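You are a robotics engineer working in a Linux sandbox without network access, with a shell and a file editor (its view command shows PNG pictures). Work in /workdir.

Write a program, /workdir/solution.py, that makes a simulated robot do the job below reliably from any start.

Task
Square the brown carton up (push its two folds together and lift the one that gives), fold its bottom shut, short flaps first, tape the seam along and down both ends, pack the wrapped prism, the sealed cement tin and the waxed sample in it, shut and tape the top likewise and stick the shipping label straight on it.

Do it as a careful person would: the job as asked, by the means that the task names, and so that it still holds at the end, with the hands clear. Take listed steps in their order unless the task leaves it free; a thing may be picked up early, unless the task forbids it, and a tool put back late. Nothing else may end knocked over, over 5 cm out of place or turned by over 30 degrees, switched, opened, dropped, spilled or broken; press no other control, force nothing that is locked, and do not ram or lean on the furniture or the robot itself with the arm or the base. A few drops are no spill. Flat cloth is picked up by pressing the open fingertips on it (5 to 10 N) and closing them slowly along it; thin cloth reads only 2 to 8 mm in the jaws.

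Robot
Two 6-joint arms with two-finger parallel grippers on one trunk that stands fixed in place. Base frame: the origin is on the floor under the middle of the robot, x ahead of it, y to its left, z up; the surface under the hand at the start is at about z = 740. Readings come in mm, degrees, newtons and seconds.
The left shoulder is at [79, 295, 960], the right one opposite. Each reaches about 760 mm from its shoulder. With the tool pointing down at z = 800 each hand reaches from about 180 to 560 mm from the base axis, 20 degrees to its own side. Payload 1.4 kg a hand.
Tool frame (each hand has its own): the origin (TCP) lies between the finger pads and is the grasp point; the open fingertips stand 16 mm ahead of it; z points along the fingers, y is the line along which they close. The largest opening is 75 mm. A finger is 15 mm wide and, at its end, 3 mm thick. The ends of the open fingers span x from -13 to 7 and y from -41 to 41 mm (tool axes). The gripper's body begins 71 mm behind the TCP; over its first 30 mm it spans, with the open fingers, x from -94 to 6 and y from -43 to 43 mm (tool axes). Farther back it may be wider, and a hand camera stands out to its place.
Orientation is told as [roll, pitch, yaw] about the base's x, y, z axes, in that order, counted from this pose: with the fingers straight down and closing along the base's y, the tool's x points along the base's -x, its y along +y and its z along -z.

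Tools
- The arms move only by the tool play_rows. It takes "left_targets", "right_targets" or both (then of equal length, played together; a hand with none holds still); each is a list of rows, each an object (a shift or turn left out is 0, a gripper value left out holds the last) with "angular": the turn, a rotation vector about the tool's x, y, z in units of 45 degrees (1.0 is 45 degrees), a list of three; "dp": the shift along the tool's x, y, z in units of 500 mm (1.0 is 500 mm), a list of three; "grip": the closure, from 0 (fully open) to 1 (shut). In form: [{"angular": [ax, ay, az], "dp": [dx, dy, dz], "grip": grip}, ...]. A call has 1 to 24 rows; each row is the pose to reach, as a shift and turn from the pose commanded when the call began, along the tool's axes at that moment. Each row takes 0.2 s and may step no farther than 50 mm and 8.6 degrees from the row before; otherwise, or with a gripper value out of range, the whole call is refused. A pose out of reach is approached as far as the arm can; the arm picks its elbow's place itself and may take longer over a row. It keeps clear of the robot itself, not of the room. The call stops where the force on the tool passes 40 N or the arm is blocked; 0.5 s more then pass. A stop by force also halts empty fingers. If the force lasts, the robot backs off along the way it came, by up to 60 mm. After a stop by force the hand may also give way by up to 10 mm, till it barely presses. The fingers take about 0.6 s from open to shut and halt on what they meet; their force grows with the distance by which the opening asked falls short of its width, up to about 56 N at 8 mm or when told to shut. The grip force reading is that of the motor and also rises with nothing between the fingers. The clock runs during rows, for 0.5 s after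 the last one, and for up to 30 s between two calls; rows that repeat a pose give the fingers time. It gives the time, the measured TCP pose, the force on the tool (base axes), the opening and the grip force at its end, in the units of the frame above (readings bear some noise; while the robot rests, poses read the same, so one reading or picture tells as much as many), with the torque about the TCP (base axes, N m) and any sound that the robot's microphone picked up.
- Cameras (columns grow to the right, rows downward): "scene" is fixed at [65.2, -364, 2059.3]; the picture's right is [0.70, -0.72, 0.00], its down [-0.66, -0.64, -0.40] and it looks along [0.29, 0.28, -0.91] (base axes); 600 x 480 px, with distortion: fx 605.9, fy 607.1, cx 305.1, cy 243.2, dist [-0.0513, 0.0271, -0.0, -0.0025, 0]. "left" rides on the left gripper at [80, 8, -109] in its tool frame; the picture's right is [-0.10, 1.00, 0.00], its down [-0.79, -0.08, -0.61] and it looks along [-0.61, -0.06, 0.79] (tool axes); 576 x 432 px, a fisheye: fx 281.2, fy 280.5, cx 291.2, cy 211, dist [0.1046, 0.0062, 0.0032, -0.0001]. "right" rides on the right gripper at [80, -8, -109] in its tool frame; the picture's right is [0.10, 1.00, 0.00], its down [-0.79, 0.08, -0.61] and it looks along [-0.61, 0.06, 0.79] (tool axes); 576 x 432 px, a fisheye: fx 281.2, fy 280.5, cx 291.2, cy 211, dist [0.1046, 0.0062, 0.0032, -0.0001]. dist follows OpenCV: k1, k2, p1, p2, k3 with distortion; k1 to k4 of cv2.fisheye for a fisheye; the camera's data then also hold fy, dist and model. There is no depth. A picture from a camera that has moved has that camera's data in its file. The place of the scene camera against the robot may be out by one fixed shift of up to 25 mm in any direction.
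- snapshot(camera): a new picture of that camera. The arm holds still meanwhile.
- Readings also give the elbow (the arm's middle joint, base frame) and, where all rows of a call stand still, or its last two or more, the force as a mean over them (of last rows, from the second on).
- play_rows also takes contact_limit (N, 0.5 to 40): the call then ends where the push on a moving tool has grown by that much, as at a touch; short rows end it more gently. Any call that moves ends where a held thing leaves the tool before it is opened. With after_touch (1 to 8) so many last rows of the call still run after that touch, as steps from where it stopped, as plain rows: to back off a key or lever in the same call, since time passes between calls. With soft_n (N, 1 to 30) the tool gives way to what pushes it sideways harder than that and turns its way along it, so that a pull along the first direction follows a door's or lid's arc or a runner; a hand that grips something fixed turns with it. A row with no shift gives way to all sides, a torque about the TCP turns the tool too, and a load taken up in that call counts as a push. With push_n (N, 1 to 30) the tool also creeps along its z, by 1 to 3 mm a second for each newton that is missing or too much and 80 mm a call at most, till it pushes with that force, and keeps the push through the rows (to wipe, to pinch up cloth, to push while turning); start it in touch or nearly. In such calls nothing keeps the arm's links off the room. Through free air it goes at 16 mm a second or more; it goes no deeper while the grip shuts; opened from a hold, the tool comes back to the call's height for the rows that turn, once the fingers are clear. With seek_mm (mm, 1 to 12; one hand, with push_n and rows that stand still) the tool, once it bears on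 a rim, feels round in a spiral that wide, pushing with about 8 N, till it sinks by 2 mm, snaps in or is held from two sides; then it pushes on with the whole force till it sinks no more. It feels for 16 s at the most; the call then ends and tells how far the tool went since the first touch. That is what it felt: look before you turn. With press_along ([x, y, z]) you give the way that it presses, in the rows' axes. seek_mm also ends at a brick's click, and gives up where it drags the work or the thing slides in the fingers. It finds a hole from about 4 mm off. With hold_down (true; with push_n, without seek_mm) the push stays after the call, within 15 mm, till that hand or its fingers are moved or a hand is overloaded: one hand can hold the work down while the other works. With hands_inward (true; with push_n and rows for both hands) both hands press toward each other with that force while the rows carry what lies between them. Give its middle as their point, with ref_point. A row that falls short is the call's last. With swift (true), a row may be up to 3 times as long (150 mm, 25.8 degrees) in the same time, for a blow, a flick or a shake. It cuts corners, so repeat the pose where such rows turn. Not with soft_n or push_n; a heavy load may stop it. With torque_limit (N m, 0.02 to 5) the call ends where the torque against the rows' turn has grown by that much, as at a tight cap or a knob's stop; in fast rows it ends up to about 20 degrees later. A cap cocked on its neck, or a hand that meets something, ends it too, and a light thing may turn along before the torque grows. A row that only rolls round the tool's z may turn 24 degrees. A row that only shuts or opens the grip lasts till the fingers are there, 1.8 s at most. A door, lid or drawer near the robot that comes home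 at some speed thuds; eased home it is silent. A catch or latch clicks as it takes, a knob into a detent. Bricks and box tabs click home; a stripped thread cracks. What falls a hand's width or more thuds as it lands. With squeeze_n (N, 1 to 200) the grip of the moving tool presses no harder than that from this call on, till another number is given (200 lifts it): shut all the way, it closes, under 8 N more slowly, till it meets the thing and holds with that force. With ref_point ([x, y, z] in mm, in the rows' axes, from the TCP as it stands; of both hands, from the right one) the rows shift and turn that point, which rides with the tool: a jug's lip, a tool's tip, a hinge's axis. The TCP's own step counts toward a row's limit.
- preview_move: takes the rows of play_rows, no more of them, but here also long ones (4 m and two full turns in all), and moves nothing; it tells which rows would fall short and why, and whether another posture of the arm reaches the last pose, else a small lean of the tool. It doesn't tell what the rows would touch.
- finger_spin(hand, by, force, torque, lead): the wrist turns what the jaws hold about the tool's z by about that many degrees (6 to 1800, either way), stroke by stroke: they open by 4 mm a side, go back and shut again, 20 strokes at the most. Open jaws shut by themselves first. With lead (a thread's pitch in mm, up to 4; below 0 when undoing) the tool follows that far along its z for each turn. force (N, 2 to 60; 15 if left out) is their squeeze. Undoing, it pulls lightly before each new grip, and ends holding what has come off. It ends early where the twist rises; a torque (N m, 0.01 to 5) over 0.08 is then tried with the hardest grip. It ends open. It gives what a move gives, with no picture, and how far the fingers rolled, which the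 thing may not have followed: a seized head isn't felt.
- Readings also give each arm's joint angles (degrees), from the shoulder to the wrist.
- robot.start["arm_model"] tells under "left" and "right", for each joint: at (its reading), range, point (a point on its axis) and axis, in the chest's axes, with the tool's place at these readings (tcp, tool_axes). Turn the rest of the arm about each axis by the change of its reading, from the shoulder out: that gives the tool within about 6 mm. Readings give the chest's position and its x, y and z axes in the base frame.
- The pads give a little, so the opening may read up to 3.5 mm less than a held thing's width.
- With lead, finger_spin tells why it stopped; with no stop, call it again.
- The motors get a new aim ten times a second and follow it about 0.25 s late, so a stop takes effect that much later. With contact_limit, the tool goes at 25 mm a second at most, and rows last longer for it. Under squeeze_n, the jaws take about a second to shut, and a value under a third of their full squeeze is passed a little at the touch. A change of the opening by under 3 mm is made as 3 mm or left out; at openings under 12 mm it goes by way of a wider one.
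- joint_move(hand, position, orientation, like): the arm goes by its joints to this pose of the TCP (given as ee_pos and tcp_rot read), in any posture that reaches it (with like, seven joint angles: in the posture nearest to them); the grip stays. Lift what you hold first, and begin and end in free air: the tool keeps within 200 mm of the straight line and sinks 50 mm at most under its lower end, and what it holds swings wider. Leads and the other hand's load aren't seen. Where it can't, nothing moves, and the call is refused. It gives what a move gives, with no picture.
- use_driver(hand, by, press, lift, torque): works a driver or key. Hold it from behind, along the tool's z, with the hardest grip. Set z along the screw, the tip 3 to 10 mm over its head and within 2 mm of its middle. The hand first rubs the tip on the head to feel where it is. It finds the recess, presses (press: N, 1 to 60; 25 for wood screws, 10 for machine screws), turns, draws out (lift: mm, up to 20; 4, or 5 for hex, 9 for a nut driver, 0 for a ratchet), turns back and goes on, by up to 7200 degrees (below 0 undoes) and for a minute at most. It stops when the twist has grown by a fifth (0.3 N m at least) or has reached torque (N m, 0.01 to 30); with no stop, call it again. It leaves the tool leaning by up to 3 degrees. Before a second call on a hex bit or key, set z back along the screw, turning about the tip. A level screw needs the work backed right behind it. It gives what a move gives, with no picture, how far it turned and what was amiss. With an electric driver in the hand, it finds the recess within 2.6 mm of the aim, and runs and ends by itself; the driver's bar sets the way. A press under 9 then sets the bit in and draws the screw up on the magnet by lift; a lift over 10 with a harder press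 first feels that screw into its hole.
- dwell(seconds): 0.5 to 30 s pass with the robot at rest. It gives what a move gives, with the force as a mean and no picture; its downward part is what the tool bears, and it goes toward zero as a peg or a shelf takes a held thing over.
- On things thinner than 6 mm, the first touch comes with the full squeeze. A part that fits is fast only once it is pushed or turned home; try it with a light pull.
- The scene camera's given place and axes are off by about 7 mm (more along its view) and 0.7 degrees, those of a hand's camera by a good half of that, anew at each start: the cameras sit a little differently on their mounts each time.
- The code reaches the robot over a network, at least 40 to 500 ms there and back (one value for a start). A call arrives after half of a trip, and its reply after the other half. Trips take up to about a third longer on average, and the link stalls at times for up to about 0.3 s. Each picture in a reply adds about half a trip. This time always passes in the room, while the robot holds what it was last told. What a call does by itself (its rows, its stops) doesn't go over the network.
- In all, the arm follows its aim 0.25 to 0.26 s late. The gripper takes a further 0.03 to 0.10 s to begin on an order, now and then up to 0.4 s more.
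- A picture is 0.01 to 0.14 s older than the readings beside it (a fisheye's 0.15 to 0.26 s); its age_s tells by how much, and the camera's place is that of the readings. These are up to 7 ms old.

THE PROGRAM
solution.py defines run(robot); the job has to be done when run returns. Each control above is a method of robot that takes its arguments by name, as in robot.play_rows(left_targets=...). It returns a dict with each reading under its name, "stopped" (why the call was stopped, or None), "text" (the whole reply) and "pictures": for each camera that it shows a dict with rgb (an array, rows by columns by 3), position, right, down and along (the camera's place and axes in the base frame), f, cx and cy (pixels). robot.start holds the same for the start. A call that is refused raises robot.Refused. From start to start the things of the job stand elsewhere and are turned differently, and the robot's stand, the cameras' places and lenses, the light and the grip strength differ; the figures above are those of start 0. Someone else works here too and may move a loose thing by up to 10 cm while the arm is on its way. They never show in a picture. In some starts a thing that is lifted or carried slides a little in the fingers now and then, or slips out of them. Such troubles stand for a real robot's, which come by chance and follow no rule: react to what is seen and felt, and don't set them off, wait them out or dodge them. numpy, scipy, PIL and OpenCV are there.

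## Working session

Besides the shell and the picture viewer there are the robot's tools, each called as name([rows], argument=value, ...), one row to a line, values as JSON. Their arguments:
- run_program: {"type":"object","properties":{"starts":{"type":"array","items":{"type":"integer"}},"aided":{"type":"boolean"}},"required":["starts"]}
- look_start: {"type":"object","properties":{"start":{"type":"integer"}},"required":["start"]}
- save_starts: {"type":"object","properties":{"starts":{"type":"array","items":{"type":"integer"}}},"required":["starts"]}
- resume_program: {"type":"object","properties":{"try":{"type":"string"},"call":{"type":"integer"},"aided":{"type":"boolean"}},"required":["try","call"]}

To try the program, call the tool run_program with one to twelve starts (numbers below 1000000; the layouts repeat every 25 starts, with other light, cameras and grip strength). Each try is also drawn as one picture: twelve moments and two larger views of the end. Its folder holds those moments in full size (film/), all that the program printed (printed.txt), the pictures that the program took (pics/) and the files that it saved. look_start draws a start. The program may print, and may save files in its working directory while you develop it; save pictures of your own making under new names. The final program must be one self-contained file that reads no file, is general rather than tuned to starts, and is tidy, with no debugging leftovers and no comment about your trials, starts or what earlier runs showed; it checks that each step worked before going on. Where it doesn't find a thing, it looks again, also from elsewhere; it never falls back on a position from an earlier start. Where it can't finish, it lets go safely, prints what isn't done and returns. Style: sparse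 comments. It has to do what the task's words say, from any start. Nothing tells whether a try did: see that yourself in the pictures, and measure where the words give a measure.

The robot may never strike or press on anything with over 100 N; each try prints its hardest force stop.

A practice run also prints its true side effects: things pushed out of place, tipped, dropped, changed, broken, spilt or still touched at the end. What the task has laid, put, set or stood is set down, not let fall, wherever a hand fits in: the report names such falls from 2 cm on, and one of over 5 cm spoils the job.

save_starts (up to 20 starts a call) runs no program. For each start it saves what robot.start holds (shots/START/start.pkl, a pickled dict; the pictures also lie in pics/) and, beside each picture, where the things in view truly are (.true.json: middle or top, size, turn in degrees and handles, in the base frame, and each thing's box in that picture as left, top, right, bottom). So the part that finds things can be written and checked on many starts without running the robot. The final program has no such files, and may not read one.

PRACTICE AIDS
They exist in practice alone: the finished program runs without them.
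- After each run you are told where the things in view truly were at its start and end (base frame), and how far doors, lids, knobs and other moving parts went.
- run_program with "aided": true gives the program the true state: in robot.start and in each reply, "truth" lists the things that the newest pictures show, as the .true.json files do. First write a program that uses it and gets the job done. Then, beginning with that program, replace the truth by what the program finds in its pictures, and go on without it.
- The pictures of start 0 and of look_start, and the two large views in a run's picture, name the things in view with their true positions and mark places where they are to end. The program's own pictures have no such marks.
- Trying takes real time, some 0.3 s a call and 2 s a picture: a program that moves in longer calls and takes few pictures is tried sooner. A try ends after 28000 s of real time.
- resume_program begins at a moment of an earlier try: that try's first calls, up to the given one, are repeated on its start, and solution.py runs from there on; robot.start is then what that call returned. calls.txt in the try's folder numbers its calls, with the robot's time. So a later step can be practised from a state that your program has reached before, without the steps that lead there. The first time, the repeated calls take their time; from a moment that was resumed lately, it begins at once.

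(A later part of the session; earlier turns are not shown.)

```bash
cd /workdir && cmp solution.py final_candidate_7.py && echo same && grep -c '# dev' solution.py; grep -n 'log(\|trace(\|dev_trouble' solution.py | head
```

```text
same
0
78:def rotlog(R):
122:    R = A[:3, :3] @ rotvec(t * rotlog(A[:3, :3].T @ B[:3, :3]))
127:    return norm(A[:3, 3] - B[:3, 3]), norm(rotlog(A[:3, :3].T @ B[:3, :3]))
576:                rows.append({"dp": (D[:3, 3] / 500).tolist(), "angular": (rotlog(D[:3, :3]) / 45).tolist()})
1052:    r, g, b = np.log(cv2.GaussianBlur(view.rgb.astype(np.float32), (0, 0), 0.7) + 8).transpose(2, 0, 1)
1296:    light = np.log(cv2.GaussianBlur(view.rgb.max(2).astype(np.float32), (0, 0), 0.8) + 40)
```

run_program(starts=[137,149,150,151,152])

```text
start 137: the program ran to its end; ended at 1295 s after 554 calls; force stops 0; side effects: none; picture: runs/150_start137/film.png
truly, at the start (base frame, mm): brown carton middle [339.0, -275.0, 742.0], turned -90.0 degrees; wrapped prism middle [409.0, 55.0, 760.0], turned 79.0 degrees; brown carton inside top [295.0, -274.0, 818.0], turned -90.0 degrees; sealed cement tin middle [355.0, -84.0, 760.0], turned 81.0 degrees; waxed sample middle [539.0, 126.0, 760.0], turned -88.0 degrees; shipping label middle [555.0, -56.0, 815.0], turned -93.0 degrees; brown carton left wall middle [339.0, -240.0, 748.0], turned to 2.0 degrees (shut 90.0, open 0.0); brown carton left bottom flap middle [254.0, -239.0, 748.0], turned to 0.0 degrees (shut 90.0, open 0.0); brown carton front bottom flap middle [250.0, -274.0, 742.0], turned to 0.0 degrees (shut 90.0, open 0.0); brown carton left top flap middle [424.0, -240.0, 748.0], turned to 0.0 degrees (shut 90.0, open 0.0); brown carton front top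 flap middle [428.0, -275.0, 742.0], turned to 0.0 degrees (shut 90.0, open 0.0); brown carton back wall middle [339.0, -425.0, 751.0], turned to 178.0 degrees (shut 90.0, open 0.0); brown carton back bottom flap middle [250.0, -424.0, 751.0], turned to 0.0 degrees (shut 90.0, open 0.0); brown carton back top flap middle [427.0, -425.0, 751.0], turned to 0.0 degrees (shut 90.0, open 0.0); label feeder middle [581.0, -57.0, 777.0], turned -93.0 degrees
truly, at the end (base frame, mm): brown carton middle [404.0, -333.0, 792.0], turned 121.0 degrees; shipping label middle [490.0, -281.0, 845.0], turned -150.0 degrees; brown carton front top flap middle [436.0, -314.0, 843.0], turned to 90.2 degrees (shut 90.0, open 0.0); red tape gun middle [422.0, -654.0, 769.0], turned -5.0 degrees; brown carton left top flap middle [506.0, -357.0, 839.0], turned to 89.9 degrees (shut 90.0, open 0.0); brown carton right top flap middle [432.0, -230.0, 839.0], turned to 89.9 degrees (shut 90.0, open 0.0); brown carton back top flap middle [502.0, -273.0, 843.0], turned to 90.3 degrees (shut 90.0, open 0.0); brown carton right wall middle [412.0, -197.0, 792.0], turned to 89.2 degrees (shut 90.0, open 0.0)
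truly, parts that move: brown carton left wall turns from 90 (shut) to 0 (open) degrees: 2 at the start, 2 to 135 on the way, 89.2 at the end; brown carton left bottom flap turns from 90 (shut) to 0 (open) degrees: 0 at the start, 0 to 135.3 on the way, 89.7 at the end; brown carton front bottom flap turns from 90 (shut) to 0 (open) degrees: 0 at the start, -0.2 to 90.3 on the way, 90 at the end; brown carton left top flap turns from 90 (shut) to 0 (open) degrees: 0 at the start, 0 to 120 on the way, 89.9 at the end; brown carton front top flap turns from 90 (shut) to 0 (open) degrees: 0 at the start, -1.4 to 90.3 on the way, 90.2 at the end; brown carton back wall turns from 90 (shut) to 0 (open) degrees: 178 at the start, 45 to 178 on the way, 90.8 at the end; brown carton back bottom flap turns from 90 (shut) to 0 (open) degrees: 0 at the start, -1.8 to 90.3 on the way, 90 at the end; brown carton back top flap turns from 90 (shut) to 0 (open) degrees: 0 at the start, -0.8 to 90.3 on the way, 90.3 at the end
done

start 149: the program ran to its end; ended at 1359 s after 637 calls; force stops 0; side effects: none; picture: runs/150_start149/film.png
truly, at the start (base frame, mm): wrapped prism middle [335.0, 222.0, 760.0], turned -103.0 degrees; brown carton inside top [411.0, -154.0, 818.0], turned -107.0 degrees; sealed cement tin middle [310.0, -31.0, 760.0], turned 157.0 degrees; waxed sample middle [431.0, 244.0, 760.0], turned 161.0 degrees; shipping label middle [544.0, 104.0, 815.0], turned -102.0 degrees; brown carton left bottom flap middle [383.0, -108.0, 748.0], turned to 0.0 degrees (shut 90.0, open 0.0); brown carton front bottom flap middle [368.0, -141.0, 742.0], turned to 0.0 degrees (shut 90.0, open 0.0); brown carton left wall middle [464.0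, -134.0, 748.0], turned to 2.0 degrees (shut 90.0, open 0.0); brown carton back bottom flap middle [324.0, -284.0, 751.0], turned to 0.0 degrees (shut 90.0, open 0.0); brown carton back wall middle [408.0, -310.0, 751.0], turned to 178.0 degrees (shut 90.0, open 0.0); brown carton left top flap middle [545.0, -159.0, 748.0], turned to 0.0 degrees (shut 90.0, open 0.0); brown carton front top flap middle [538.0, -194.0, 742.0], turned to 0.0 degrees (shut 90.0, open 0.0); label feeder middle [569.0, 99.0, 777.0], turned -102.0 degrees; brown carton back top flap middle [493.0, -337.0, 751.0], turned to 0.0 degrees (shut 90.0, open 0.0)
truly, at the end (base frame, mm): brown carton middle [459.0, -297.0, 792.0], turned 120.0 degrees; shipping label middle [543.0, -241.0, 845.0], turned -150.0 degrees; red tape gun middle [480.0, -524.0, 769.0], turned 5.0 degrees; brown carton front top flap middle [492.0, -278.0, 843.0], turned to 90.2 degrees (shut 90.0, open 0.0); brown carton left top flap middle [562.0, -323.0, 839.0], turned to 90.0 degrees (shut 90.0, open 0.0); brown carton right top flap middle [488.0, -195.0, 839.0], turned to 90.0 degrees (shut 90.0, open 0.0); brown carton left wall middle [581.0, -356.0, 792.0], turned to 89.7 degrees (shut 90.0, open 0.0); brown carton back top flap middle [558.0, -239.0, 843.0], turned to 90.3 degrees (shut 90.0, open 0.0); brown carton right wall middle [469.0, -162.0, 792.0], turned to 89.7 degrees (shut 90.0, open 0.0)
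truly, parts that move: brown carton left bottom flap turns from 90 (shut) to 0 (open) degrees: 0 at the start, -0.8 to 142.3 on the way, 89.7 at the end; brown carton front bottom flap turns from 90 (shut) to 0 (open) degrees: 0 at the start, -2.4 to 90.3 on the way, 90 at the end; brown carton left wall turns from 90 (shut) to 0 (open) degrees: 2 at the start, 2 to 135 on the way, 89.7 at the end; brown carton back bottom flap turns from 90 (shut) to 0 (open) degrees: 0 at the start, -1.1 to 90.3 on the way, 90 at the end; brown carton back wall turns from 90 (shut) to 0 (open) degrees: 178 at the start, 45 to 178 on the way, 90.3 at the end; brown carton left top flap turns from 90 (shut) to 0 (open) degrees: 0 at the start, 0 to 123.8 on the way, 90 at the end; brown carton front top flap turns from 90 (shut) to 0 (open) degrees: 0 at the start, -1 to 90.3 on the way, 90.2 at the end; brown carton back top flap turns from 90 (shut) to 0 (open) degrees: 0 at the start, -0.7 to 90.3 on the way, 90.3 at the end
setback: the right hand has slipped off the fold
setback: stopped in row 18 (right hand): the held thing left the tool; the commanded pose is now the measured one
done

start 150: the program ran to its end; ended at 1240 s after 572 calls; force stops 0; side effects: none; picture: runs/150_start150/film.png
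truly, at the start (base frame, mm): brown carton middle [457.0, -84.0, 742.0], turned -80.0 degrees; wrapped prism middle [268.0, 143.0, 760.0], turned -57.0 degrees; brown carton inside top [414.0, -92.0, 818.0], turned -80.0 degrees; sealed cement tin middle [394.0, 126.0, 760.0], turned 29.0 degrees; waxed sample middle [397.0, 215.0, 760.0], turned 58.0 degrees; shipping label middle [517.0, 155.0, 815.0], turned -80.0 degrees; brown carton left bottom flap middle [368.0, -64.0, 748.0], turned to 0.0 degrees (shut 90.0, open 0.0); brown carton front bottom flap middle [370.0, -99.0, 742.0], turned to 0.0 degrees (shut 90.0, open 0.0); brown carton left wall middle [451.0, -49.0, 748.0], turned to 2.0 degrees (shut 90.0, open 0.0); brown carton back bottom flap middle [396.0, -247.0, 751.0], turned to 0.0 degrees (shut 90.0, open 0.0); brown carton back wall middle [484.0, -232.0, 751.0], turned to 178.0 degrees (shut 90.0, open 0.0); brown carton left top flap middle [535.0, -35.0, 748.0], turned to 0.0 degrees (shut 90.0, open 0.0); brown carton front top flap middle [545.0, -68.0, 742.0], turned to 0.0 degrees (shut 90.0, open 0.0); label feeder middle [542.0, 160.0, 777.0], turned -80.0 degrees; brown carton back top flap middle [571.0, -216.0, 751.0], turned to 0.0 degrees (shut 90.0, open 0.0)
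truly, at the end (base frame, mm): brown carton middle [434.0, -249.0, 792.0], turned 105.0 degrees; shipping label middle [533.0, -225.0, 845.0], turned -164.0 degrees; brown carton front top flap middle [471.0, -240.0, 843.0], turned to 90.2 degrees (shut 90.0, open 0.0); brown carton left top flap middle [527.0, -301.0, 839.0], turned to 90.0 degrees (shut 90.0, open 0.0); brown carton left wall middle [536.0, -338.0, 792.0], turned to 89.9 degrees (shut 90.0, open 0.0); red tape gun middle [537.0, -466.0, 769.0], turned 22.0 degrees; label feeder middle [542.0, 160.0, 777.0], turned -80.0 degrees; brown carton back top flap middle [545.0, -220.0, 843.0], turned to 90.3 degrees (shut 90.0, open 0.0); brown carton right top flap middle [489.0, -159.0, 839.0], turned to 90.0 degrees (shut 90.0, open 0.0)
truly, parts that move: brown carton left bottom flap turns from 90 (shut) to 0 (open) degrees: 0 at the start, -0.1 to 137.6 on the way, 89.9 at the end; brown carton front bottom flap turns from 90 (shut) to 0 (open) degrees: 0 at the start, -0.3 to 90.3 on the way, 90 at the end; brown carton left wall turns from 90 (shut) to 0 (open) degrees: 2 at the start, 2 to 135 on the way, 89.9 at the end; brown carton back bottom flap turns from 90 (shut) to 0 (open) degrees: 0 at the start, -1.3 to 90.3 on the way, 90 at the end; brown carton back wall turns from 90 (shut) to 0 (open) degrees: 178 at the start, 45 to 178 on the way, 90.1 at the end; brown carton left top flap turns from 90 (shut) to 0 (open) degrees: 0 at the start, 0 to 120.3 on the way, 90 at the end; brown carton front top flap turns from 90 (shut) to 0 (open) degrees: 0 at the start, -5 to 90.3 on the way, 90.2 at the end; brown carton back top flap turns from 90 (shut) to 0 (open) degrees: 0 at the start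, -1.3 to 90.3 on the way, 90.3 at the end
done

start 151: the program ran to its end; ended at 1252 s after 584 calls; force stops 0; side effects: none; picture: runs/150_start151/film.png
truly, at the start (base frame, mm): brown carton middle [452.0, -197.0, 742.0], turned -128.0 degrees; wrapped prism middle [388.0, 146.0, 760.0], turned -131.0 degrees; brown carton inside top [417.0, -170.0, 818.0], turned -128.0 degrees; sealed cement tin middle [510.0, 253.0, 760.0], turned -74.0 degrees; waxed sample middle [395.0, 23.0, 760.0], turned 71.0 degrees; shipping label middle [610.0, 38.0, 815.0], turned -104.0 degrees; brown carton front bottom flap middle [382.0, -143.0, 742.0], turned to 0.0 degrees (shut 90.0, open 0.0); brown carton left bottom flap middle [406.0, -118.0, 748.0], turned to 0.0 degrees (shut 90.0, open 0.0); brown carton back bottom flap middle [290.0, -262.0, 751.0], turned to 0.0 degrees (shut 90.0, open 0.0); brown carton left wall middle [474.0, -169.0, 748.0], turned to 2.0 degrees (shut 90.0, open 0.0); brown carton right bottom flap middle [272.0, -292.0, 744.0], turned to -0.0 degrees (shut 90.0, open 0.0); brown carton back wall middle [361.0, -316.0, 751.0], turned to 178.0 degrees (shut 90.0, open 0.0); brown carton left top flap middle [541.0, -221.0, 748.0], turned to 0.0 degrees (shut 90.0, open 0.0); brown carton front top flap middle [522.0, -251.0, 742.0], turned to 0.0 degrees (shut 90.0, open 0.0); brown carton back top flap middle [431.0, -370.0, 751.0], turned to 0.0 degrees (shut 90.0, open 0.0); label feeder middle [636.0, 32.0, 777.0], turned -104.0 degrees
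truly, at the end (base frame, mm): brown carton middle [418.0, -273.0, 792.0], turned 108.0 degrees; shipping label middle [471.0, -255.0, 845.0], turned -161.0 degrees; red tape gun middle [454.0, -494.0, 769.0], turned 6.0 degrees; brown carton front top flap middle [455.0, -262.0, 843.0], turned to 90.3 degrees (shut 90.0, open 0.0); brown carton left top flap middle [514.0, -320.0, 839.0], turned to 90.0 degrees (shut 90.0, open 0.0); brown carton left wall middle [526.0, -356.0, 792.0], turned to 89.7 degrees (shut 90.0, open 0.0)
truly, parts that move: brown carton front bottom flap turns from 90 (shut) to 0 (open) degrees: 0 at the start, 0 to 90.3 on the way, 90 at the end; brown carton left bottom flap turns from 90 (shut) to 0 (open) degrees: 0 at the start, -0.4 to 139 on the way, 89.7 at the end; brown carton back bottom flap turns from 90 (shut) to 0 (open) degrees: 0 at the start, -2.7 to 90.3 on the way, 90 at the end; brown carton left wall turns from 90 (shut) to 0 (open) degrees: 2 at the start, 2 to 135 on the way, 89.7 at the end; brown carton right bottom flap turns from 90 (shut) to 0 (open) degrees: -0 at the start, -0 to 136.1 on the way, 89.7 at the end; brown carton back wall turns from 90 (shut) to 0 (open) degrees: 178 at the start, 45 to 178 on the way, 90.3 at the end; brown carton left top flap turns from 90 (shut) to 0 (open) degrees: 0 at the start, -1 to 127.5 on the way, 90 at the end; brown carton front top flap turns from 90 (shut) to 0 (open) degrees: 0 at the start, -1.5 to 90.3 on the way, 90.3 at the end
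setback: stopped in row 8 (left hand): the held thing left the tool; the commanded pose is now the measured one
done

start 152: the program ran to its end; ended at 1260 s after 610 calls; force stops 0; side effects: none; picture: runs/150_start152/film.png
truly, at the start (base frame, mm): brown carton middle [505.0, -133.0, 742.0], turned -105.0 degrees; wrapped prism middle [339.0, 186.0, 760.0], turned -64.0 degrees; brown carton inside top [462.0, -121.0, 818.0], turned -105.0 degrees; sealed cement tin middle [452.0, 117.0, 760.0], turned -133.0 degrees; waxed sample middle [478.0, 206.0, 760.0], turned 18.0 degrees; shipping label middle [616.0, 123.0, 815.0], turned -121.0 degrees; brown carton front bottom flap middle [419.0, -109.0, 742.0], turned to 0.0 degrees (shut 90.0, open 0.0); brown carton left bottom flap middle [432.0, -76.0, 748.0], turned to 0.0 degrees (shut 90.0, open 0.0); brown carton back bottom flap middle [380.0, -254.0, 751.0], turned to 0.0 degrees (shut 90.0, open 0.0); brown carton left wall middle [514.0, -99.0, 748.0], turned to 2.0 degrees (shut 90.0, open 0.0); brown carton back wall middle [465.0, -277.0, 751.0], turned to 178.0 degrees (shut 90.0, open 0.0); brown carton left top flap middle [596.0, -121.0, 748.0], turned to 0.0 degrees (shut 90.0, open 0.0); brown carton front top flap middle [591.0, -156.0, 742.0], turned to 0.0 degrees (shut 90.0, open 0.0); label feeder middle [638.0, 109.0, 777.0], turned -121.0 degrees; brown carton back top flap middle [551.0, -301.0, 751.0], turned to 0.0 degrees (shut 90.0, open 0.0)
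truly, at the end (base frame, mm): brown carton middle [436.0, -276.0, 792.0], turned 108.0 degrees; shipping label middle [518.0, -170.0, 845.0], turned 158.0 degrees; red tape gun middle [484.0, -501.0, 769.0], turned 50.0 degrees; brown carton front top flap middle [473.0, -265.0, 843.0], turned to 90.3 degrees (shut 90.0, open 0.0); brown carton left top flap middle [531.0, -322.0, 839.0], turned to 89.9 degrees (shut 90.0, open 0.0); brown carton left wall middle [544.0, -358.0, 792.0], turned to 89.0 degrees (shut 90.0, open 0.0); brown carton back top flap middle [546.0, -239.0, 843.0], turned to 90.3 degrees (shut 90.0, open 0.0); brown carton right top flap middle [487.0, -182.0, 839.0], turned to 90.0 degrees (shut 90.0, open 0.0)
truly, parts that move: brown carton front bottom flap turns from 90 (shut) to 0 (open) degrees: 0 at the start, -0.4 to 90.3 on the way, 90 at the end; brown carton left bottom flap turns from 90 (shut) to 0 (open) degrees: 0 at the start, 0 to 141.7 on the way, 89.7 at the end; brown carton back bottom flap turns from 90 (shut) to 0 (open) degrees: 0 at the start, -1.7 to 90.3 on the way, 90 at the end; brown carton left wall turns from 90 (shut) to 0 (open) degrees: 2 at the start, 2 to 135 on the way, 89 at the end; brown carton back wall turns from 90 (shut) to 0 (open) degrees: 178 at the start, 45 to 178 on the way, 91 at the end; brown carton left top flap turns from 90 (shut) to 0 (open) degrees: 0 at the start, -1 to 123.3 on the way, 89.9 at the end; brown carton front top flap turns from 90 (shut) to 0 (open) degrees: 0 at the start, -1.5 to 90.3 on the way, 90.3 at the end; brown carton back top flap turns from 90 (shut) to 0 (open) degrees: 0 at the start, -0.5 to 90.3 on the way, 90.3 at the end
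setback: found elsewhere than expected: label feeder
setback: the label is not straight on the lid
setback: the label is not straight on the lid
setback: the label is not straight on the lid
setback: the label is not straight on the lid
setback: the label is not straight on the lid
setback: the label is not straight on the lid
setback: the label is not straight on the lid
setback: the label is not straight on the lid
not done: sticking the label on, putting the tape gun back, taking the hands clear
```

```bash
cd /workdir && cat src/74_label.py && ls runs/150_start152/pics | grep png | tail -60 | tr '\n' ' ' && tail -75 runs/150_start152/calls.txt | cut -c1-120 | head -60
```

```text
LAYING = ((-36, 110), (-32, 78), (-34, 66), (-40, 54), (-47, 42))
LEAVING = (-80, 45)


def label_grasp(yaw, flip):
    return place((0, 8, 0), rz(yaw) @ axes((0, 1, 0), y=(0, 0, flip)), (-3, 0, 8))


def peeling(feeder, grasp, pitch):
    """The hand's poses as it comes to the label's free end, takes it, and pulls it off."""
    P = feeder @ pose((0, -30, 0), rx(-pitch)) @ pose((0, -26, 0)) @ grasp
    return [shifted(P, feeder[:3, :3] @ off) for off in ((0, -45, 0), (0, 0, 0), (0, -25, 20), (0, -55, 70))]


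def laying(S, grasp, x, z):
    return S @ pose((x, 0, z), rz(-90) @ rx(-20)) @ grasp


def label_places(B):
    """Poses for the label: lengthwise on a long flap, x toward the end that is laid first."""
    return [B @ pose((0, y, LID), rz(turn)) for y, turn in itertools.product((-24, 24), (0, 180))]


def lay_for(rig, hand, grasps, B, things):
    """The best place for the label, grasp on it, and axes of the other hand, which presses it on."""
    body, dice, plans = [carton_body(B, LID, LID)], rig.dice(), []
    for S in label_places(B):
        def options(h):
            if h == hand:
                return [(cost, [laying(S, way[0], *at) for at in (LAYING[0], LAYING[-1], LEAVING)], way) for cost, way in grasps]
            return [(25 * (1 + R[2, 2]), [(tip_on(apply(S, at), R, -UP), body) for at in ((85, 0, 50), (42, 0, 0), (-42, 0, 0))], R)
                    for R in (leaning(dice, -UP, 38) for _ in range(60))]

        cost, ways = choose_pair(rig, options, things)
        plans.append((cost, ways and (S, ways[hand], ways[rig.other(hand).hand])))
    return cheapest(plans)


def label_for(rig, B, things):
    plans = []
    for hand in HANDS:
        ways = [(abs(yaw) / 8 + pitch / 8, (label_grasp(yaw, flip), pitch)) for yaw in range(-60, 61, 12) for flip in (1, -1) for pitch in (0, 14, 26)]
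        options = [(cost, peeling(rig.feeder.T, *way), way) for cost, way in ways]
        around = rig.things(rig.feeder, rig.carton) + [carton_body(B, LID, LID)]
        grasps = [found[:2] for found in rank(rig, hand, options, around, 36, 30)]
        cost, way = lay_for(rig, hand, grasps, B, things) if grasps else NO_PLAN
        plans.append((cost, way and (hand, way[1])))
    return cheapest(plans)


def label_cost(rig, B, things):
    """That takes in leaving the tape gun's own place free."""
    return label_for(rig, B, things)[0] + 2 * max(0, 10 - room(moved(rig.gun.home, Gun.balls), [carton_body(B, LID, LID)]))


def take_label(rig):
    position(rig, label_cost, [(480, -90, -60)], dragging, 30)
    way = label_for(rig, rig.carton.T, rig.things(rig.carton))[1]
    require(way, "the label is out of reach")
    hand, (grasp, pitch) = way
    rig.travel(hand, peeling(rig.feeder.T, grasp, pitch)[0], rig.things(), opening=30 + pitch / 2)
    rig.watch()
    rig.trim(hand)
    rig.look(hand); log("label", hand, grasp[:3, 2], grasp[2, 1], pitch)  # dev
    poses = peeling(rig.feeder.T, grasp, pitch)
    rig.go(hand, poses[1], mm=8)
    rig.grip(hand, 0)
    log("   opening", rig.arm[hand].opening)  # dev
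    require(rig.arm[hand].opening < 3, "the jaws have not shut on the label")
    rig.arm[hand].hold(rig.label, grasp)
    rig.label.grasp = grasp
    rig.go(hand, *poses[2:], mm=5)


def confirm_taken(rig, views):
    """Makes sure that the label has left the feeder."""
    feeder = rig.feeder
    waiting = shows(Feeder(), past(views, feeder, rig.loose(feeder)), feeder.T, "white") > 0.45
    log("   on feeder", round(shows(Feeder(), past(views, feeder, rig.loose(feeder)), feeder.T, "white"), 2))  # dev
    if waiting:
        rig.label.grasp = None
        for arm in rig.arm.values():
            arm.hold(None)
    feeder.show_label(waiting)
    require(not waiting, "the label is still on the feeder")


def stick_label(rig):
    """One hand lays the label's far end on the lid, the other presses it on and wipes it down."""
    arm = next(arm for arm in rig.arm.values() if arm.held)
    hand, other = arm.hand, rig.other(arm.hand).hand
    arm.hold(rig.label)
    way = lay_for(rig, hand, [(0, [rig.label.grasp])], rig.carton.T, rig.things(rig.carton))[1]
    arm.hold(rig.label, rig.label.grasp)
    require(way, "the lid is out of reach")
    S, (grasp,), R = way

    def tip(x, z=0.0):
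        return tip_on(apply(S, (x, 0, z)), R, -UP)

    def press(x):
        rig.go(other, tip(x, 30))
        rig.go(other, tip(x), mm=6)
        rig.run({other: [tip(x)] * 2}, push={other: [-UP * 4, -UP * 7]}, rest=3)

    rig.travel(hand, laying(S, grasp, *LAYING[0]), rig.things(), speed=0.6)
    confirm_taken(rig, [rig.look("scene")])
    rig.watch(other)
    arm.hold(rig.label)
    rig.travel(other, tip(85, 50), rig.things(), opening=0)
    rig.trim(hand)
    rig.look(hand)  # dev
    rig.go(hand, *[laying(S, grasp, *at) for at in LAYING[1:]], mm=4)
    trace(rig, "laid"); rig.look(other)  # dev
    press(42)
    arm.hold(None)
    rig.grip(hand, 10)
    rig.go(hand, laying(S, grasp, *LEAVING), mm=5)
    rig.park(hand)
    for x in (14, -14, -42):
        rig.go(other, tip(x + 28), tip(x + 28, 35), mm=12)
        press(x)
        rig.look(other)  # dev
    rig.go(other, tip(-42), tip(-42, 50))


def labelled(rig):
    views, B = rig.review(), rig.carton.T
    confirm_taken(rig, views)
    score, T = likeliest(track(rig.label, views[:1], S) for S in label_places(B)[::2])
    log("   label", round(score, 2), T is not None and off(rig.label, T, B), "true", off(rig.label, true_pose(rig.label, DEV["truth"]), true_pose(rig.carton, DEV["truth"])))  # dev
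    return score > 0.45 and abs(wrap(heading(T) - heading(B), 180)) < 10 and (np.abs(apply(inv(B), T[:3, 3]))[:2] < (60, 46)).all()


def label(rig):
    if rig.label.grasp is None:
        take_label(rig)
    if any(arm.held for arm in rig.arm.values()):
        stick_label(rig)
    require(labelled(rig), "the label is not straight on the lid")
536_scene.png 543_scene.png 544_scene.png 545_right.png 550_scene.png 551_left.png 552_right.png 553_scene.png 554_left.png 555_right.png 559_scene.png 560_left.png 561_right.png 563_left.png 564_scene.png 566_scene.png 567_left.png 568_right.png 572_scene.png 573_left.png 574_right.png 576_left.png 577_scene.png 579_scene.png 580_left.png 581_right.png 585_scene.png 586_left.png 587_right.png 589_left.png 590_scene.png 592_scene.png 593_left.png 594_right.png 599_scene.png 600_left.png 601_right.png 603_left.png 604_scene.png 606_scene.png 607_left.png 608_right.png 612_scene.png 613_left.png 614_right.png 615_scene.png 616_left.png 617_right.png 621_scene.png 622_left.png 623_right.png 624_scene.png 625_left.png 626_right.png 631_scene.png 632_left.png 633_right.png 634_scene.png 635_left.png 636_right.png 536 1186.0 s play_rows
537 1186.2 s snapshot
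538 1186.4 s snapshot
539 1186.6 s snapshot
540 1188.0 s play_rows
541 1189.2 s play_rows
542 1190.5 s play_rows
543 1190.6 s snapshot
544 1190.8 s snapshot
545 1191.1 s snapshot
546 1196.9 s play_rows
547 1197.0 s snapshot
548 1197.2 s snapshot
549 1202.3 s play_rows
550 1202.5 s snapshot
551 1202.7 s snapshot
552 1202.9 s snapshot
553 1204.3 s play_rows
554 1205.6 s play_rows
555 1206.9 s play_rows
556 1207.2 s snapshot
557 1207.4 s snapshot
558 1207.6 s snapshot
559 1213.7 s play_rows
560 1213.8 s snapshot
561 1214.1 s snapshot
562 1219.4 s play_rows
563 1219.6 s snapshot
564 1219.8 s snapshot
565 1220.0 s snapshot
566 1221.4 s play_rows
567 1222.6 s play_rows
568 1223.9 s play_rows
569 1225.0 s play_rows
570 1225.1 s snapshot
571 1225.3 s snapshot
572 1225.5 s snapshot
573 1231.6 s play_rows
574 1231.7 s snapshot
575 1231.9 s snapshot
576 1238.2 s play_rows
577 1238.4 s snapshot
578 1238.6 s snapshot
579 1238.8 s snapshot
580 1240.2 s play_rows
581 1241.5 s play_rows
582 1242.7 s play_rows
583 1242.8 s snapshot
584 1243.1 s snapshot
585 1243.3 s snapshot
586 1243.9 s snapshot
587 1244.1 s snapshot
588 1244.3 s snapshot
589 1245.7 s play_rows
590 1247.0 s play_rows
591 1248.2 s play_rows
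592 1248.4 s snapshot
593 1248.6 s snapshot
594 1248.8 s snapshot
595 1249.4 s snapshot
```

View /workdir/runs/150_start152/film.png

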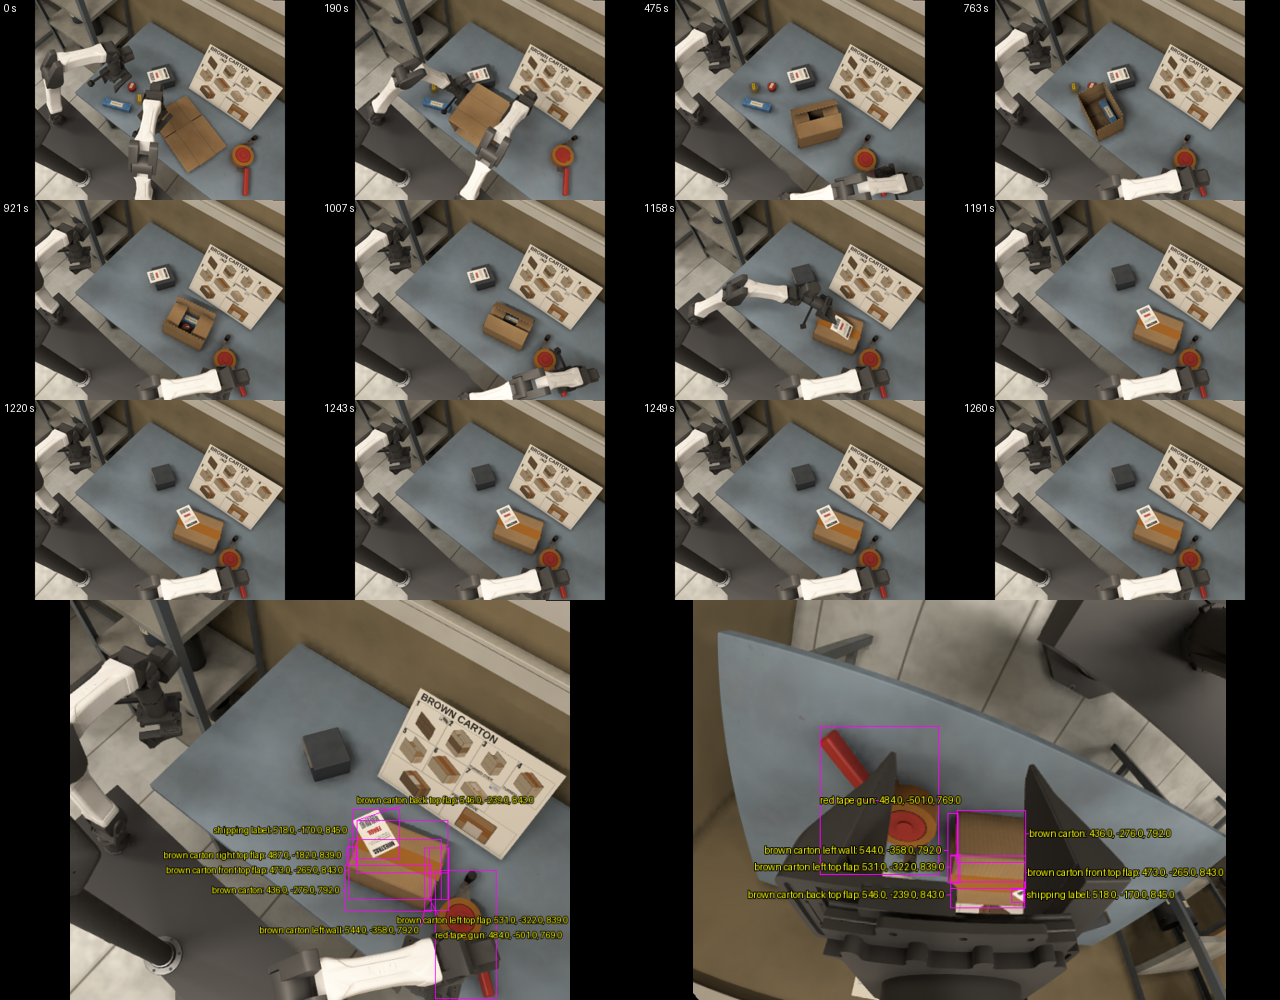

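```bash
cd /workdir && grep -n "class Label" -A22 src/48_things.py; grep -n "class Feeder" -A28 src/48_things.py; awk '$2>1125 && $2<1192' runs/150_start152/calls.txt | tr '\n' ';' | sed 's/play_rows/P/g;s/snapshot/S/g'; ls runs/150_start152/pics | grep png | sort -n | awk -F_ '$1>505 && $1<562' | tr '\n' ' '; cat src/55_cell.py
```

```text
204:class Label(Thing):
205-    """The label once it is off the feeder. In the hand, its origin is the held end and it hangs along +y."""
206-
207-    name, hint, period, width, weight, grasp = "label", "paper", 180, 0.4, 0.0, None
208-    looks = {"paper": [block((-57, -38, -0.2), (57, 38, 0))]}
209-    balls = np.array([(0, 30, -5, 45), (0, 75, -35, 55)], float)
210-
211-
212-class Leaflet(Thing):
213-    name, hint = "leaflet", "white"
214-    looks = {"white": [np.array([(x, y, z) for x in (-210, 210) for y, z in ((-96, 2), (-94, 0), (51, 264), (53, 262))], float)]}
215-    boxes = (((-210, -97, 0), (210, 97, 90)), ((-210, -47, 0), (210, 97, 180)), ((-210, 3, 0), (210, 97, 265)))
192:class Feeder(Thing):
193-    """Its origin is the middle of the label, whose free end points along -y."""
194-
195-    name, hint, height = "label feeder", "white", 75
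196-    looks = {"white": [block((-38, -57, -0.2), (38, 57, 0))], "dark": [block((-60, -25, -75), (60, 85, -1))]}
197-    boxes = (((-60, -33, -75), (60, 85, 0)), ((-38, -57, -2), (38, -30, 1)))
198-
199-    def show_label(self, there):
200-        self.hint = "white" if there else "dark"
201-        self.looks = {colour: Feeder.looks[colour] for colour in (self.hint, "dark")}
202-
203-
204-class Label(Thing):
205-    """The label once it is off the feeder. In the hand, its origin is the held end and it hangs along +y."""
206-
207-    name, hint, period, width, weight, grasp = "label", "paper", 180, 0.4, 0.0, None
208-    looks = {"paper": [block((-57, -38, -0.2), (57, 38, 0))]}
209-    balls = np.array([(0, 30, -5, 45), (0, 75, -35, 55)], float)
210-
211-
212-class Leaflet(Thing):
213-    name, hint = "leaflet", "white"
214-    looks = {"white": [np.array([(x, y, z) for x in (-210, 210) for y, z in ((-96, 2), (-94, 0), (51, 264), (53, 262))], float)]}
215-    boxes = (((-210, -97, 0), (210, 97, 90)), ((-210, -47, 0), (210, 97, 180)), ((-210, 3, 0), (210, 97, 265)))
502 1126.1 s P;503 1131.0 s P;504 1131.1 s S;505 1135.9 s P;506 1141.6 s P;507 1141.7 s S;508 1143.1 s P;509 1145.2 s P;510 1146.6 s P;511 1151.3 s P;512 1154.8 s P;513 1158.1 s P;514 1158.2 s S;515 1158.5 s S;516 1158.7 s S;517 1160.0 s P;518 1161.4 s P;519 1162.6 s P;520 1167.6 s P;521 1167.7 s S;522 1167.9 s S;523 1168.1 s S;524 1169.2 s S;525 1169.4 s S;526 1169.6 s S;527 1171.0 s P;528 1172.3 s P;529 1173.5 s P;530 1173.7 s S;531 1173.9 s S;532 1174.1 s S;533 1180.0 s P;534 1180.1 s S;535 1180.3 s S;536 1186.0 s P;537 1186.2 s S;538 1186.4 s S;539 1186.6 s S;540 1188.0 s P;541 1189.2 s P;542 1190.5 s P;543 1190.6 s S;544 1190.8 s S;545 1191.1 s S;507_right.png 509_right.png 526_scene.png 527_left.png 528_right.png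 530_right.png 533_left.png 536_scene.png 543_scene.png 544_scene.png 545_right.png 550_scene.png 551_left.png 552_right.png 553_scene.png 554_left.png 555_right.png 559_scene.png 560_left.png 561_right.png 

WORK_SPACE = np.array(list(itertools.product(range(340, 581, 80), range(-300, 101, 100), (TABLE, TABLE + 125, TABLE + 250))))
LOW_THINGS = Box(pose(), (0, -900, 0), (900, 900, TABLE + 60))


def close(thing, T, mm, degrees):
    shift, turn = gap(thing.T, T)
    return shift < mm and (turn < degrees or not thing.period)


def parking(hand, swing):
    """Where a hand waits with its arm swung outward by so many degrees, its camera toward the work."""
    yaw = min(40 if hand == "left" else 20, 90 - swing)
    return pose(arm_base(hand) + rz(-SIDE[hand] * swing) @ (260, 0, 35), rz(SIDE[hand] * yaw) @ DOWN_AXES)


def hidden(points, eye, balls):
    """The share of the points that the balls hide from the eye."""
    rays, to = points - eye, balls[:, :3] - eye
    return (rays @ to.T > np.outer(np.linalg.norm(rays, axis=1), np.sqrt(np.maximum((to ** 2).sum(1) - (balls[:, 3] + 8) ** 2, 0)))).any(1).mean()


class Cell(Rig):
    """The robot, and what it knows of the things before it."""

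    def __init__(self, robot):
        super().__init__(robot)
        self.carton, self.leaflet, self.gun, self.feeder, self.label = Blank(), Leaflet(), Gun(), Feeder(), Label()
        self.items = [Item(0, "wrapped prism", "blue", "blue", 4000, 160, 40, 4.5),
                      Item(1, "sealed cement tin", "warm", "yellow", 500, 54, 54, 1.4),
                      Item(2, "waxed sample", "red", "red", 1800, 50, 50, 1.4)]
        self.table, self.guesses, self.moves = None, [], []
        self.packer = self.tin_end = None
        self.parks = {"left": parking("left", 22), "right": parking("right", 30)}
        self.setbacks = 0

    def dice(self):
        """Random numbers that repeat, so that a plan found once is found again, until something goes wrong."""
        return np.random.default_rng(self.setbacks)

    def loose(self, *but):
        return [t for t in (self.carton, self.leaflet, self.gun, self.feeder, *self.items) if t.loose and t.T is not None and t not in but]

    def things(self, *but):
        return [body for thing in self.loose(*but) for body in thing.body()]

    def inland(self, point):
        """How far a point lies inside the table's edge."""
        return cv2.pointPolygonTest(self.table, (float(point[0]), float(point[1])), True)

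    def park(self, *hands):
        away = [h for h in hands or HANDS if max(gap(self.arm[h].goal, self.parks[h])) > 5]
        for h in sorted(away, key=lambda h: -self.arm[h].goal[2, 3]):
            self.travel(h, self.parks[h], self.things(), opening=None if self.arm[h].held else 75)

    def clear_view(self, scene):
        """Chooses a parking place for the right hand that leaves the work in the scene camera's view."""
        arm, eye = self.arm["right"], scene.T[:3, 3]

        def cost(swing):
            balls = arm.bulk(arm.solve(parking("right", swing))[0]).balls
            gun = 0 if self.gun.T is None else hidden(apply(self.gun.T, Gun.balls[:, :3]), eye, balls)
            return swing + 400 * hidden(WORK_SPACE, eye, balls) + 120 * gun

        self.parks["right"] = parking("right", min(range(30, 106, 15), key=cost))

    def overview(self):
        self.park()
        return [self.look(camera) for camera in ("scene", *HANDS)]

    def outlooks(self, views, thing):
        """These views, then more and more from other places."""
        yield views
        spots = [("left", 480, 150), ("right", 480, -500), ("right", 520, -200), ("left", 620, -50), ("left", 550, 350)]
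        if thing.T is not None:
            x, y, _ = apply(thing.T, thing.middle)
            spots = sorted(spots + [(HANDS[int(y < 0)], x, y)], key=lambda spot: math.dist(spot[1:], (x, y)))
        for hand, x, y in spots:
            closer = self.peek(hand, (x, y, TABLE), vec(x - 150, y, TABLE + 380))
            if closer:
                yield [self.look("scene")] + closer
                yield closer

    def peek(self, hand, target, eye):
        """The view, if there is one, of a hand's camera from near the eye."""
        self.park(self.other(hand).hand)
        things = self.things() + [LOW_THINGS]
        q = viewing_posture(self, hand, target, eye, things)
        if q is None:
            return []
        self.travel(hand, q, things, rest=2)
        return [self.look(hand)]

    def find(self, thing, views, *guesses):
        """Looks for a thing where it may be, then all over the table, then from elsewhere."""
        best = (0.0, None)
        for k, views in enumerate(self.outlooks(views, thing)):
            views = past(views, thing, self.loose(thing))
            score, T = likeliest(track(thing, views, T) for T in (*guesses, thing.T) if T is not None)
            if score < 0.5:
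                score, T = likeliest([(score, T)] + [discover(thing, S, views, self.table, self.loose(thing)) for S in thing.stances()])
            dev_found(self, thing, score, T)  # dev
            best = likeliest([best, (score, T)])
            if best[0] > 0.5 - 0.01 * k or (best[0] > 0.4 and thing.T is not None and close(thing, best[1], 8, 4)):
                thing.T = best[1]
                return
        raise Trouble(f"the {thing.name} is not to be found")

    def mistaken(self, thing, T):
        """Whether this very move has been seen before, and a better look has shown that it had not happened."""
        return any(seen is thing and close(thing, before, 8, 4) and gap(T, after)[0] < 10 for seen, before, after in self.moves)

    def follow_things(self, views, *but):
        """Takes note of the things that have been moved, and names them."""
        names = []
        for thing in self.loose(*but):
            middle = apply(thing.T, thing.middle)
            steep = past([view for view in views if not view.fisheye or unit(view.T[:3, 3] - middle)[2] > 0.6], thing, self.loose(thing))
            if steep and shows(thing, steep, thing.T) > 0.35:
                score, T = track(thing, steep, thing.T)
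                sure = score > 0.55 or (thing is self.carton and score > max(0.3, 2 * refine(thing, steep, thing.T, 99)[0]))
                if sure and not close(thing, T, 12 if thing is self.carton else 20, 7) and not self.mistaken(thing, T):
                    self.moves.append((thing, thing.T, T))
                    dev_found(self, thing, score, T, "MOVED")  # dev
                    thing.T = T
                    names.append(thing.name)
        return names

    def find_carton(self, views):
        """As it lies or in one of the guessed poses; till it is square, also how far it stands open."""
        carton = self.carton
        if isinstance(carton, Blank) and carton.T is not None:
            carton.open_to(corner_of(carton, views))
        self.find(carton, views, *self.guesses)
        self.guesses = []
        if abs(wrap(heading(carton.T) + 80)) > 90 if carton.T[2, 2] > 0.9 else carton.T[0, 2] > 0 and carton.upper == carton.lower:
            carton.T = turned(carton.T, rz(180), apply(carton.T, carton.middle))

    def review(self):
        """Parks the hands and looks at everything again."""
        views = self.overview()
        self.find_carton(views)
        self.follow_things(views, self.carton)
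        return views

    def watch(self, *hands):
        """Before a hand closes in: makes sure that nothing has been moved while it was on its way."""
        names = self.follow_things([self.look(camera) for camera in ("scene", *hands)])
        require(not names, "found elsewhere than expected: " + ", ".join(names))

    def sight(self, hand, thing):
        """A thing's pose as the hand's own camera sees it, which leaves out the error of that arm."""
        views = [self.look("scene"), self.look(hand)]
        names = self.follow_things(views[:1])
        views = past(views, thing, self.loose(thing))
        score, T = track(thing, views[1:], thing.T)
        dev_found(self, thing, score, T, "own")  # dev
        if score < 0.45:
            score, T = refine(thing, views, thing.T, 99)
        require(not names and score > 0.35 and close(thing, T, 28, 12), f"the {(names + [thing.name])[0]} is not where it was")
        return T

    def range_scene(self, scene):
        """A first measure of the scene camera's error along its view, from the sizes of the leaflet and the flat carton."""
        def fit(ahead):
            self.scene_error = pose((0, 0, ahead))
            self.aim_view(scene)
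            return sum(discover(thing, thing.at(0, 0, 0), [scene], self.table, [])[0] for thing in (self.leaflet, self.carton))

        fit(max(range(-48, 49, 16), key=fit))

    def calibrate(self):
        """Learns the errors of the arms and cameras from pictures of the flat carton."""
        for h in HANDS:
            self.resync(h)
        self.go_both(*self.parks.values(), mm=40, opening=dict.fromkeys(HANDS, 75))
        self.clear_view(View(self.robot.start["pictures"]["scene"]))
        views = self.overview()
        self.tints.update({view.camera: table_tone([view]) for view in views})
        self.table, self.carton = table_outline(views[:1], []), Blank()
        self.range_scene(views[0])
        self.find(self.leaflet, views[:1])
        self.find_carton(views[:1])
        things = self.things() + [LOW_THINGS]
        for h in HANDS:
            for q in survey_postures(self, h, apply(self.carton.T, self.carton.middle), things):
                self.travel(h, q, things, rest=2)
                views.append(self.look(h))
            self.travel(h, self.parks[h], things)
        self.tints.update({h: table_tone([view for view in views if view.camera == h]) for h in HANDS})
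        adjust(self, views, self.carton)
        log("agree", round(refine(self.carton, views, self.carton.T)[0], 2), self.scene_error[:3, 3])  # dev
        require(refine(self.carton, views, self.carton.T)[0] > 0.85 - 0.03 * self.setbacks, "the pictures of the carton do not agree")
        score, T = refine(self.carton, [self.look("scene")], self.carton.T, 99)
        require(score > 0.6 and close(self.carton, T, 4, 2), "the carton has been moved")
        self.table = table_outline(views, [apply(self.carton.T, [(x, 0, 0) for x in (-100, 250)])])

    def look_inside(self, item, views=()):
        """Takes note if the item is seen in the carton."""
        B = self.carton.T
        x, y = np.meshgrid(np.arange(-105, 106, 3), np.arange(-70, 71, 3))
        points = np.column_stack([x.ravel(), y.ravel(), np.zeros(x.size)])
        for hand in (None, *HANDS):
            for view in self.peek(hand, B[:3, 3], apply(B, (SIDE[hand] * 70, -20, 330))) if hand else views:
                eye, px = apply(inv(B), view.T[:3, 3]), view.project(apply(B, points))
                through_top = (np.abs(points + (eye - points) * RIM / eye[2])[:, :2] < HALF[:2]).all(1)
                log("   inside", item.name, hand, round(9 * view.sample(px, share(view, item.hint))[through_top].sum()))  # dev
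                if 9 * view.sample(px, share(view, item.hint))[through_top].sum() > item.patch / 3:
                    item.loose, item.packed = False, True
                    self.carton.weight += item.weight
                    return

    def survey(self):
        views = self.overview()
        self.find_carton(views)
        for thing in (self.leaflet, self.gun, self.feeder, *self.items[::-1]):
            if thing in self.items and thing.loose and thing.tries and track(thing, views, thing.T)[0] < 0.5:
                self.look_inside(thing)
            if thing.loose:
                self.find(thing, views)
        if self.gun.home is None:
            self.gun.home = self.gun.T
            self.clear_view(views[0])
            self.packer = "left" if self.inland((450, 260)) > 45 else "right"
            self.tin_end = -SIDE[self.packer]
```

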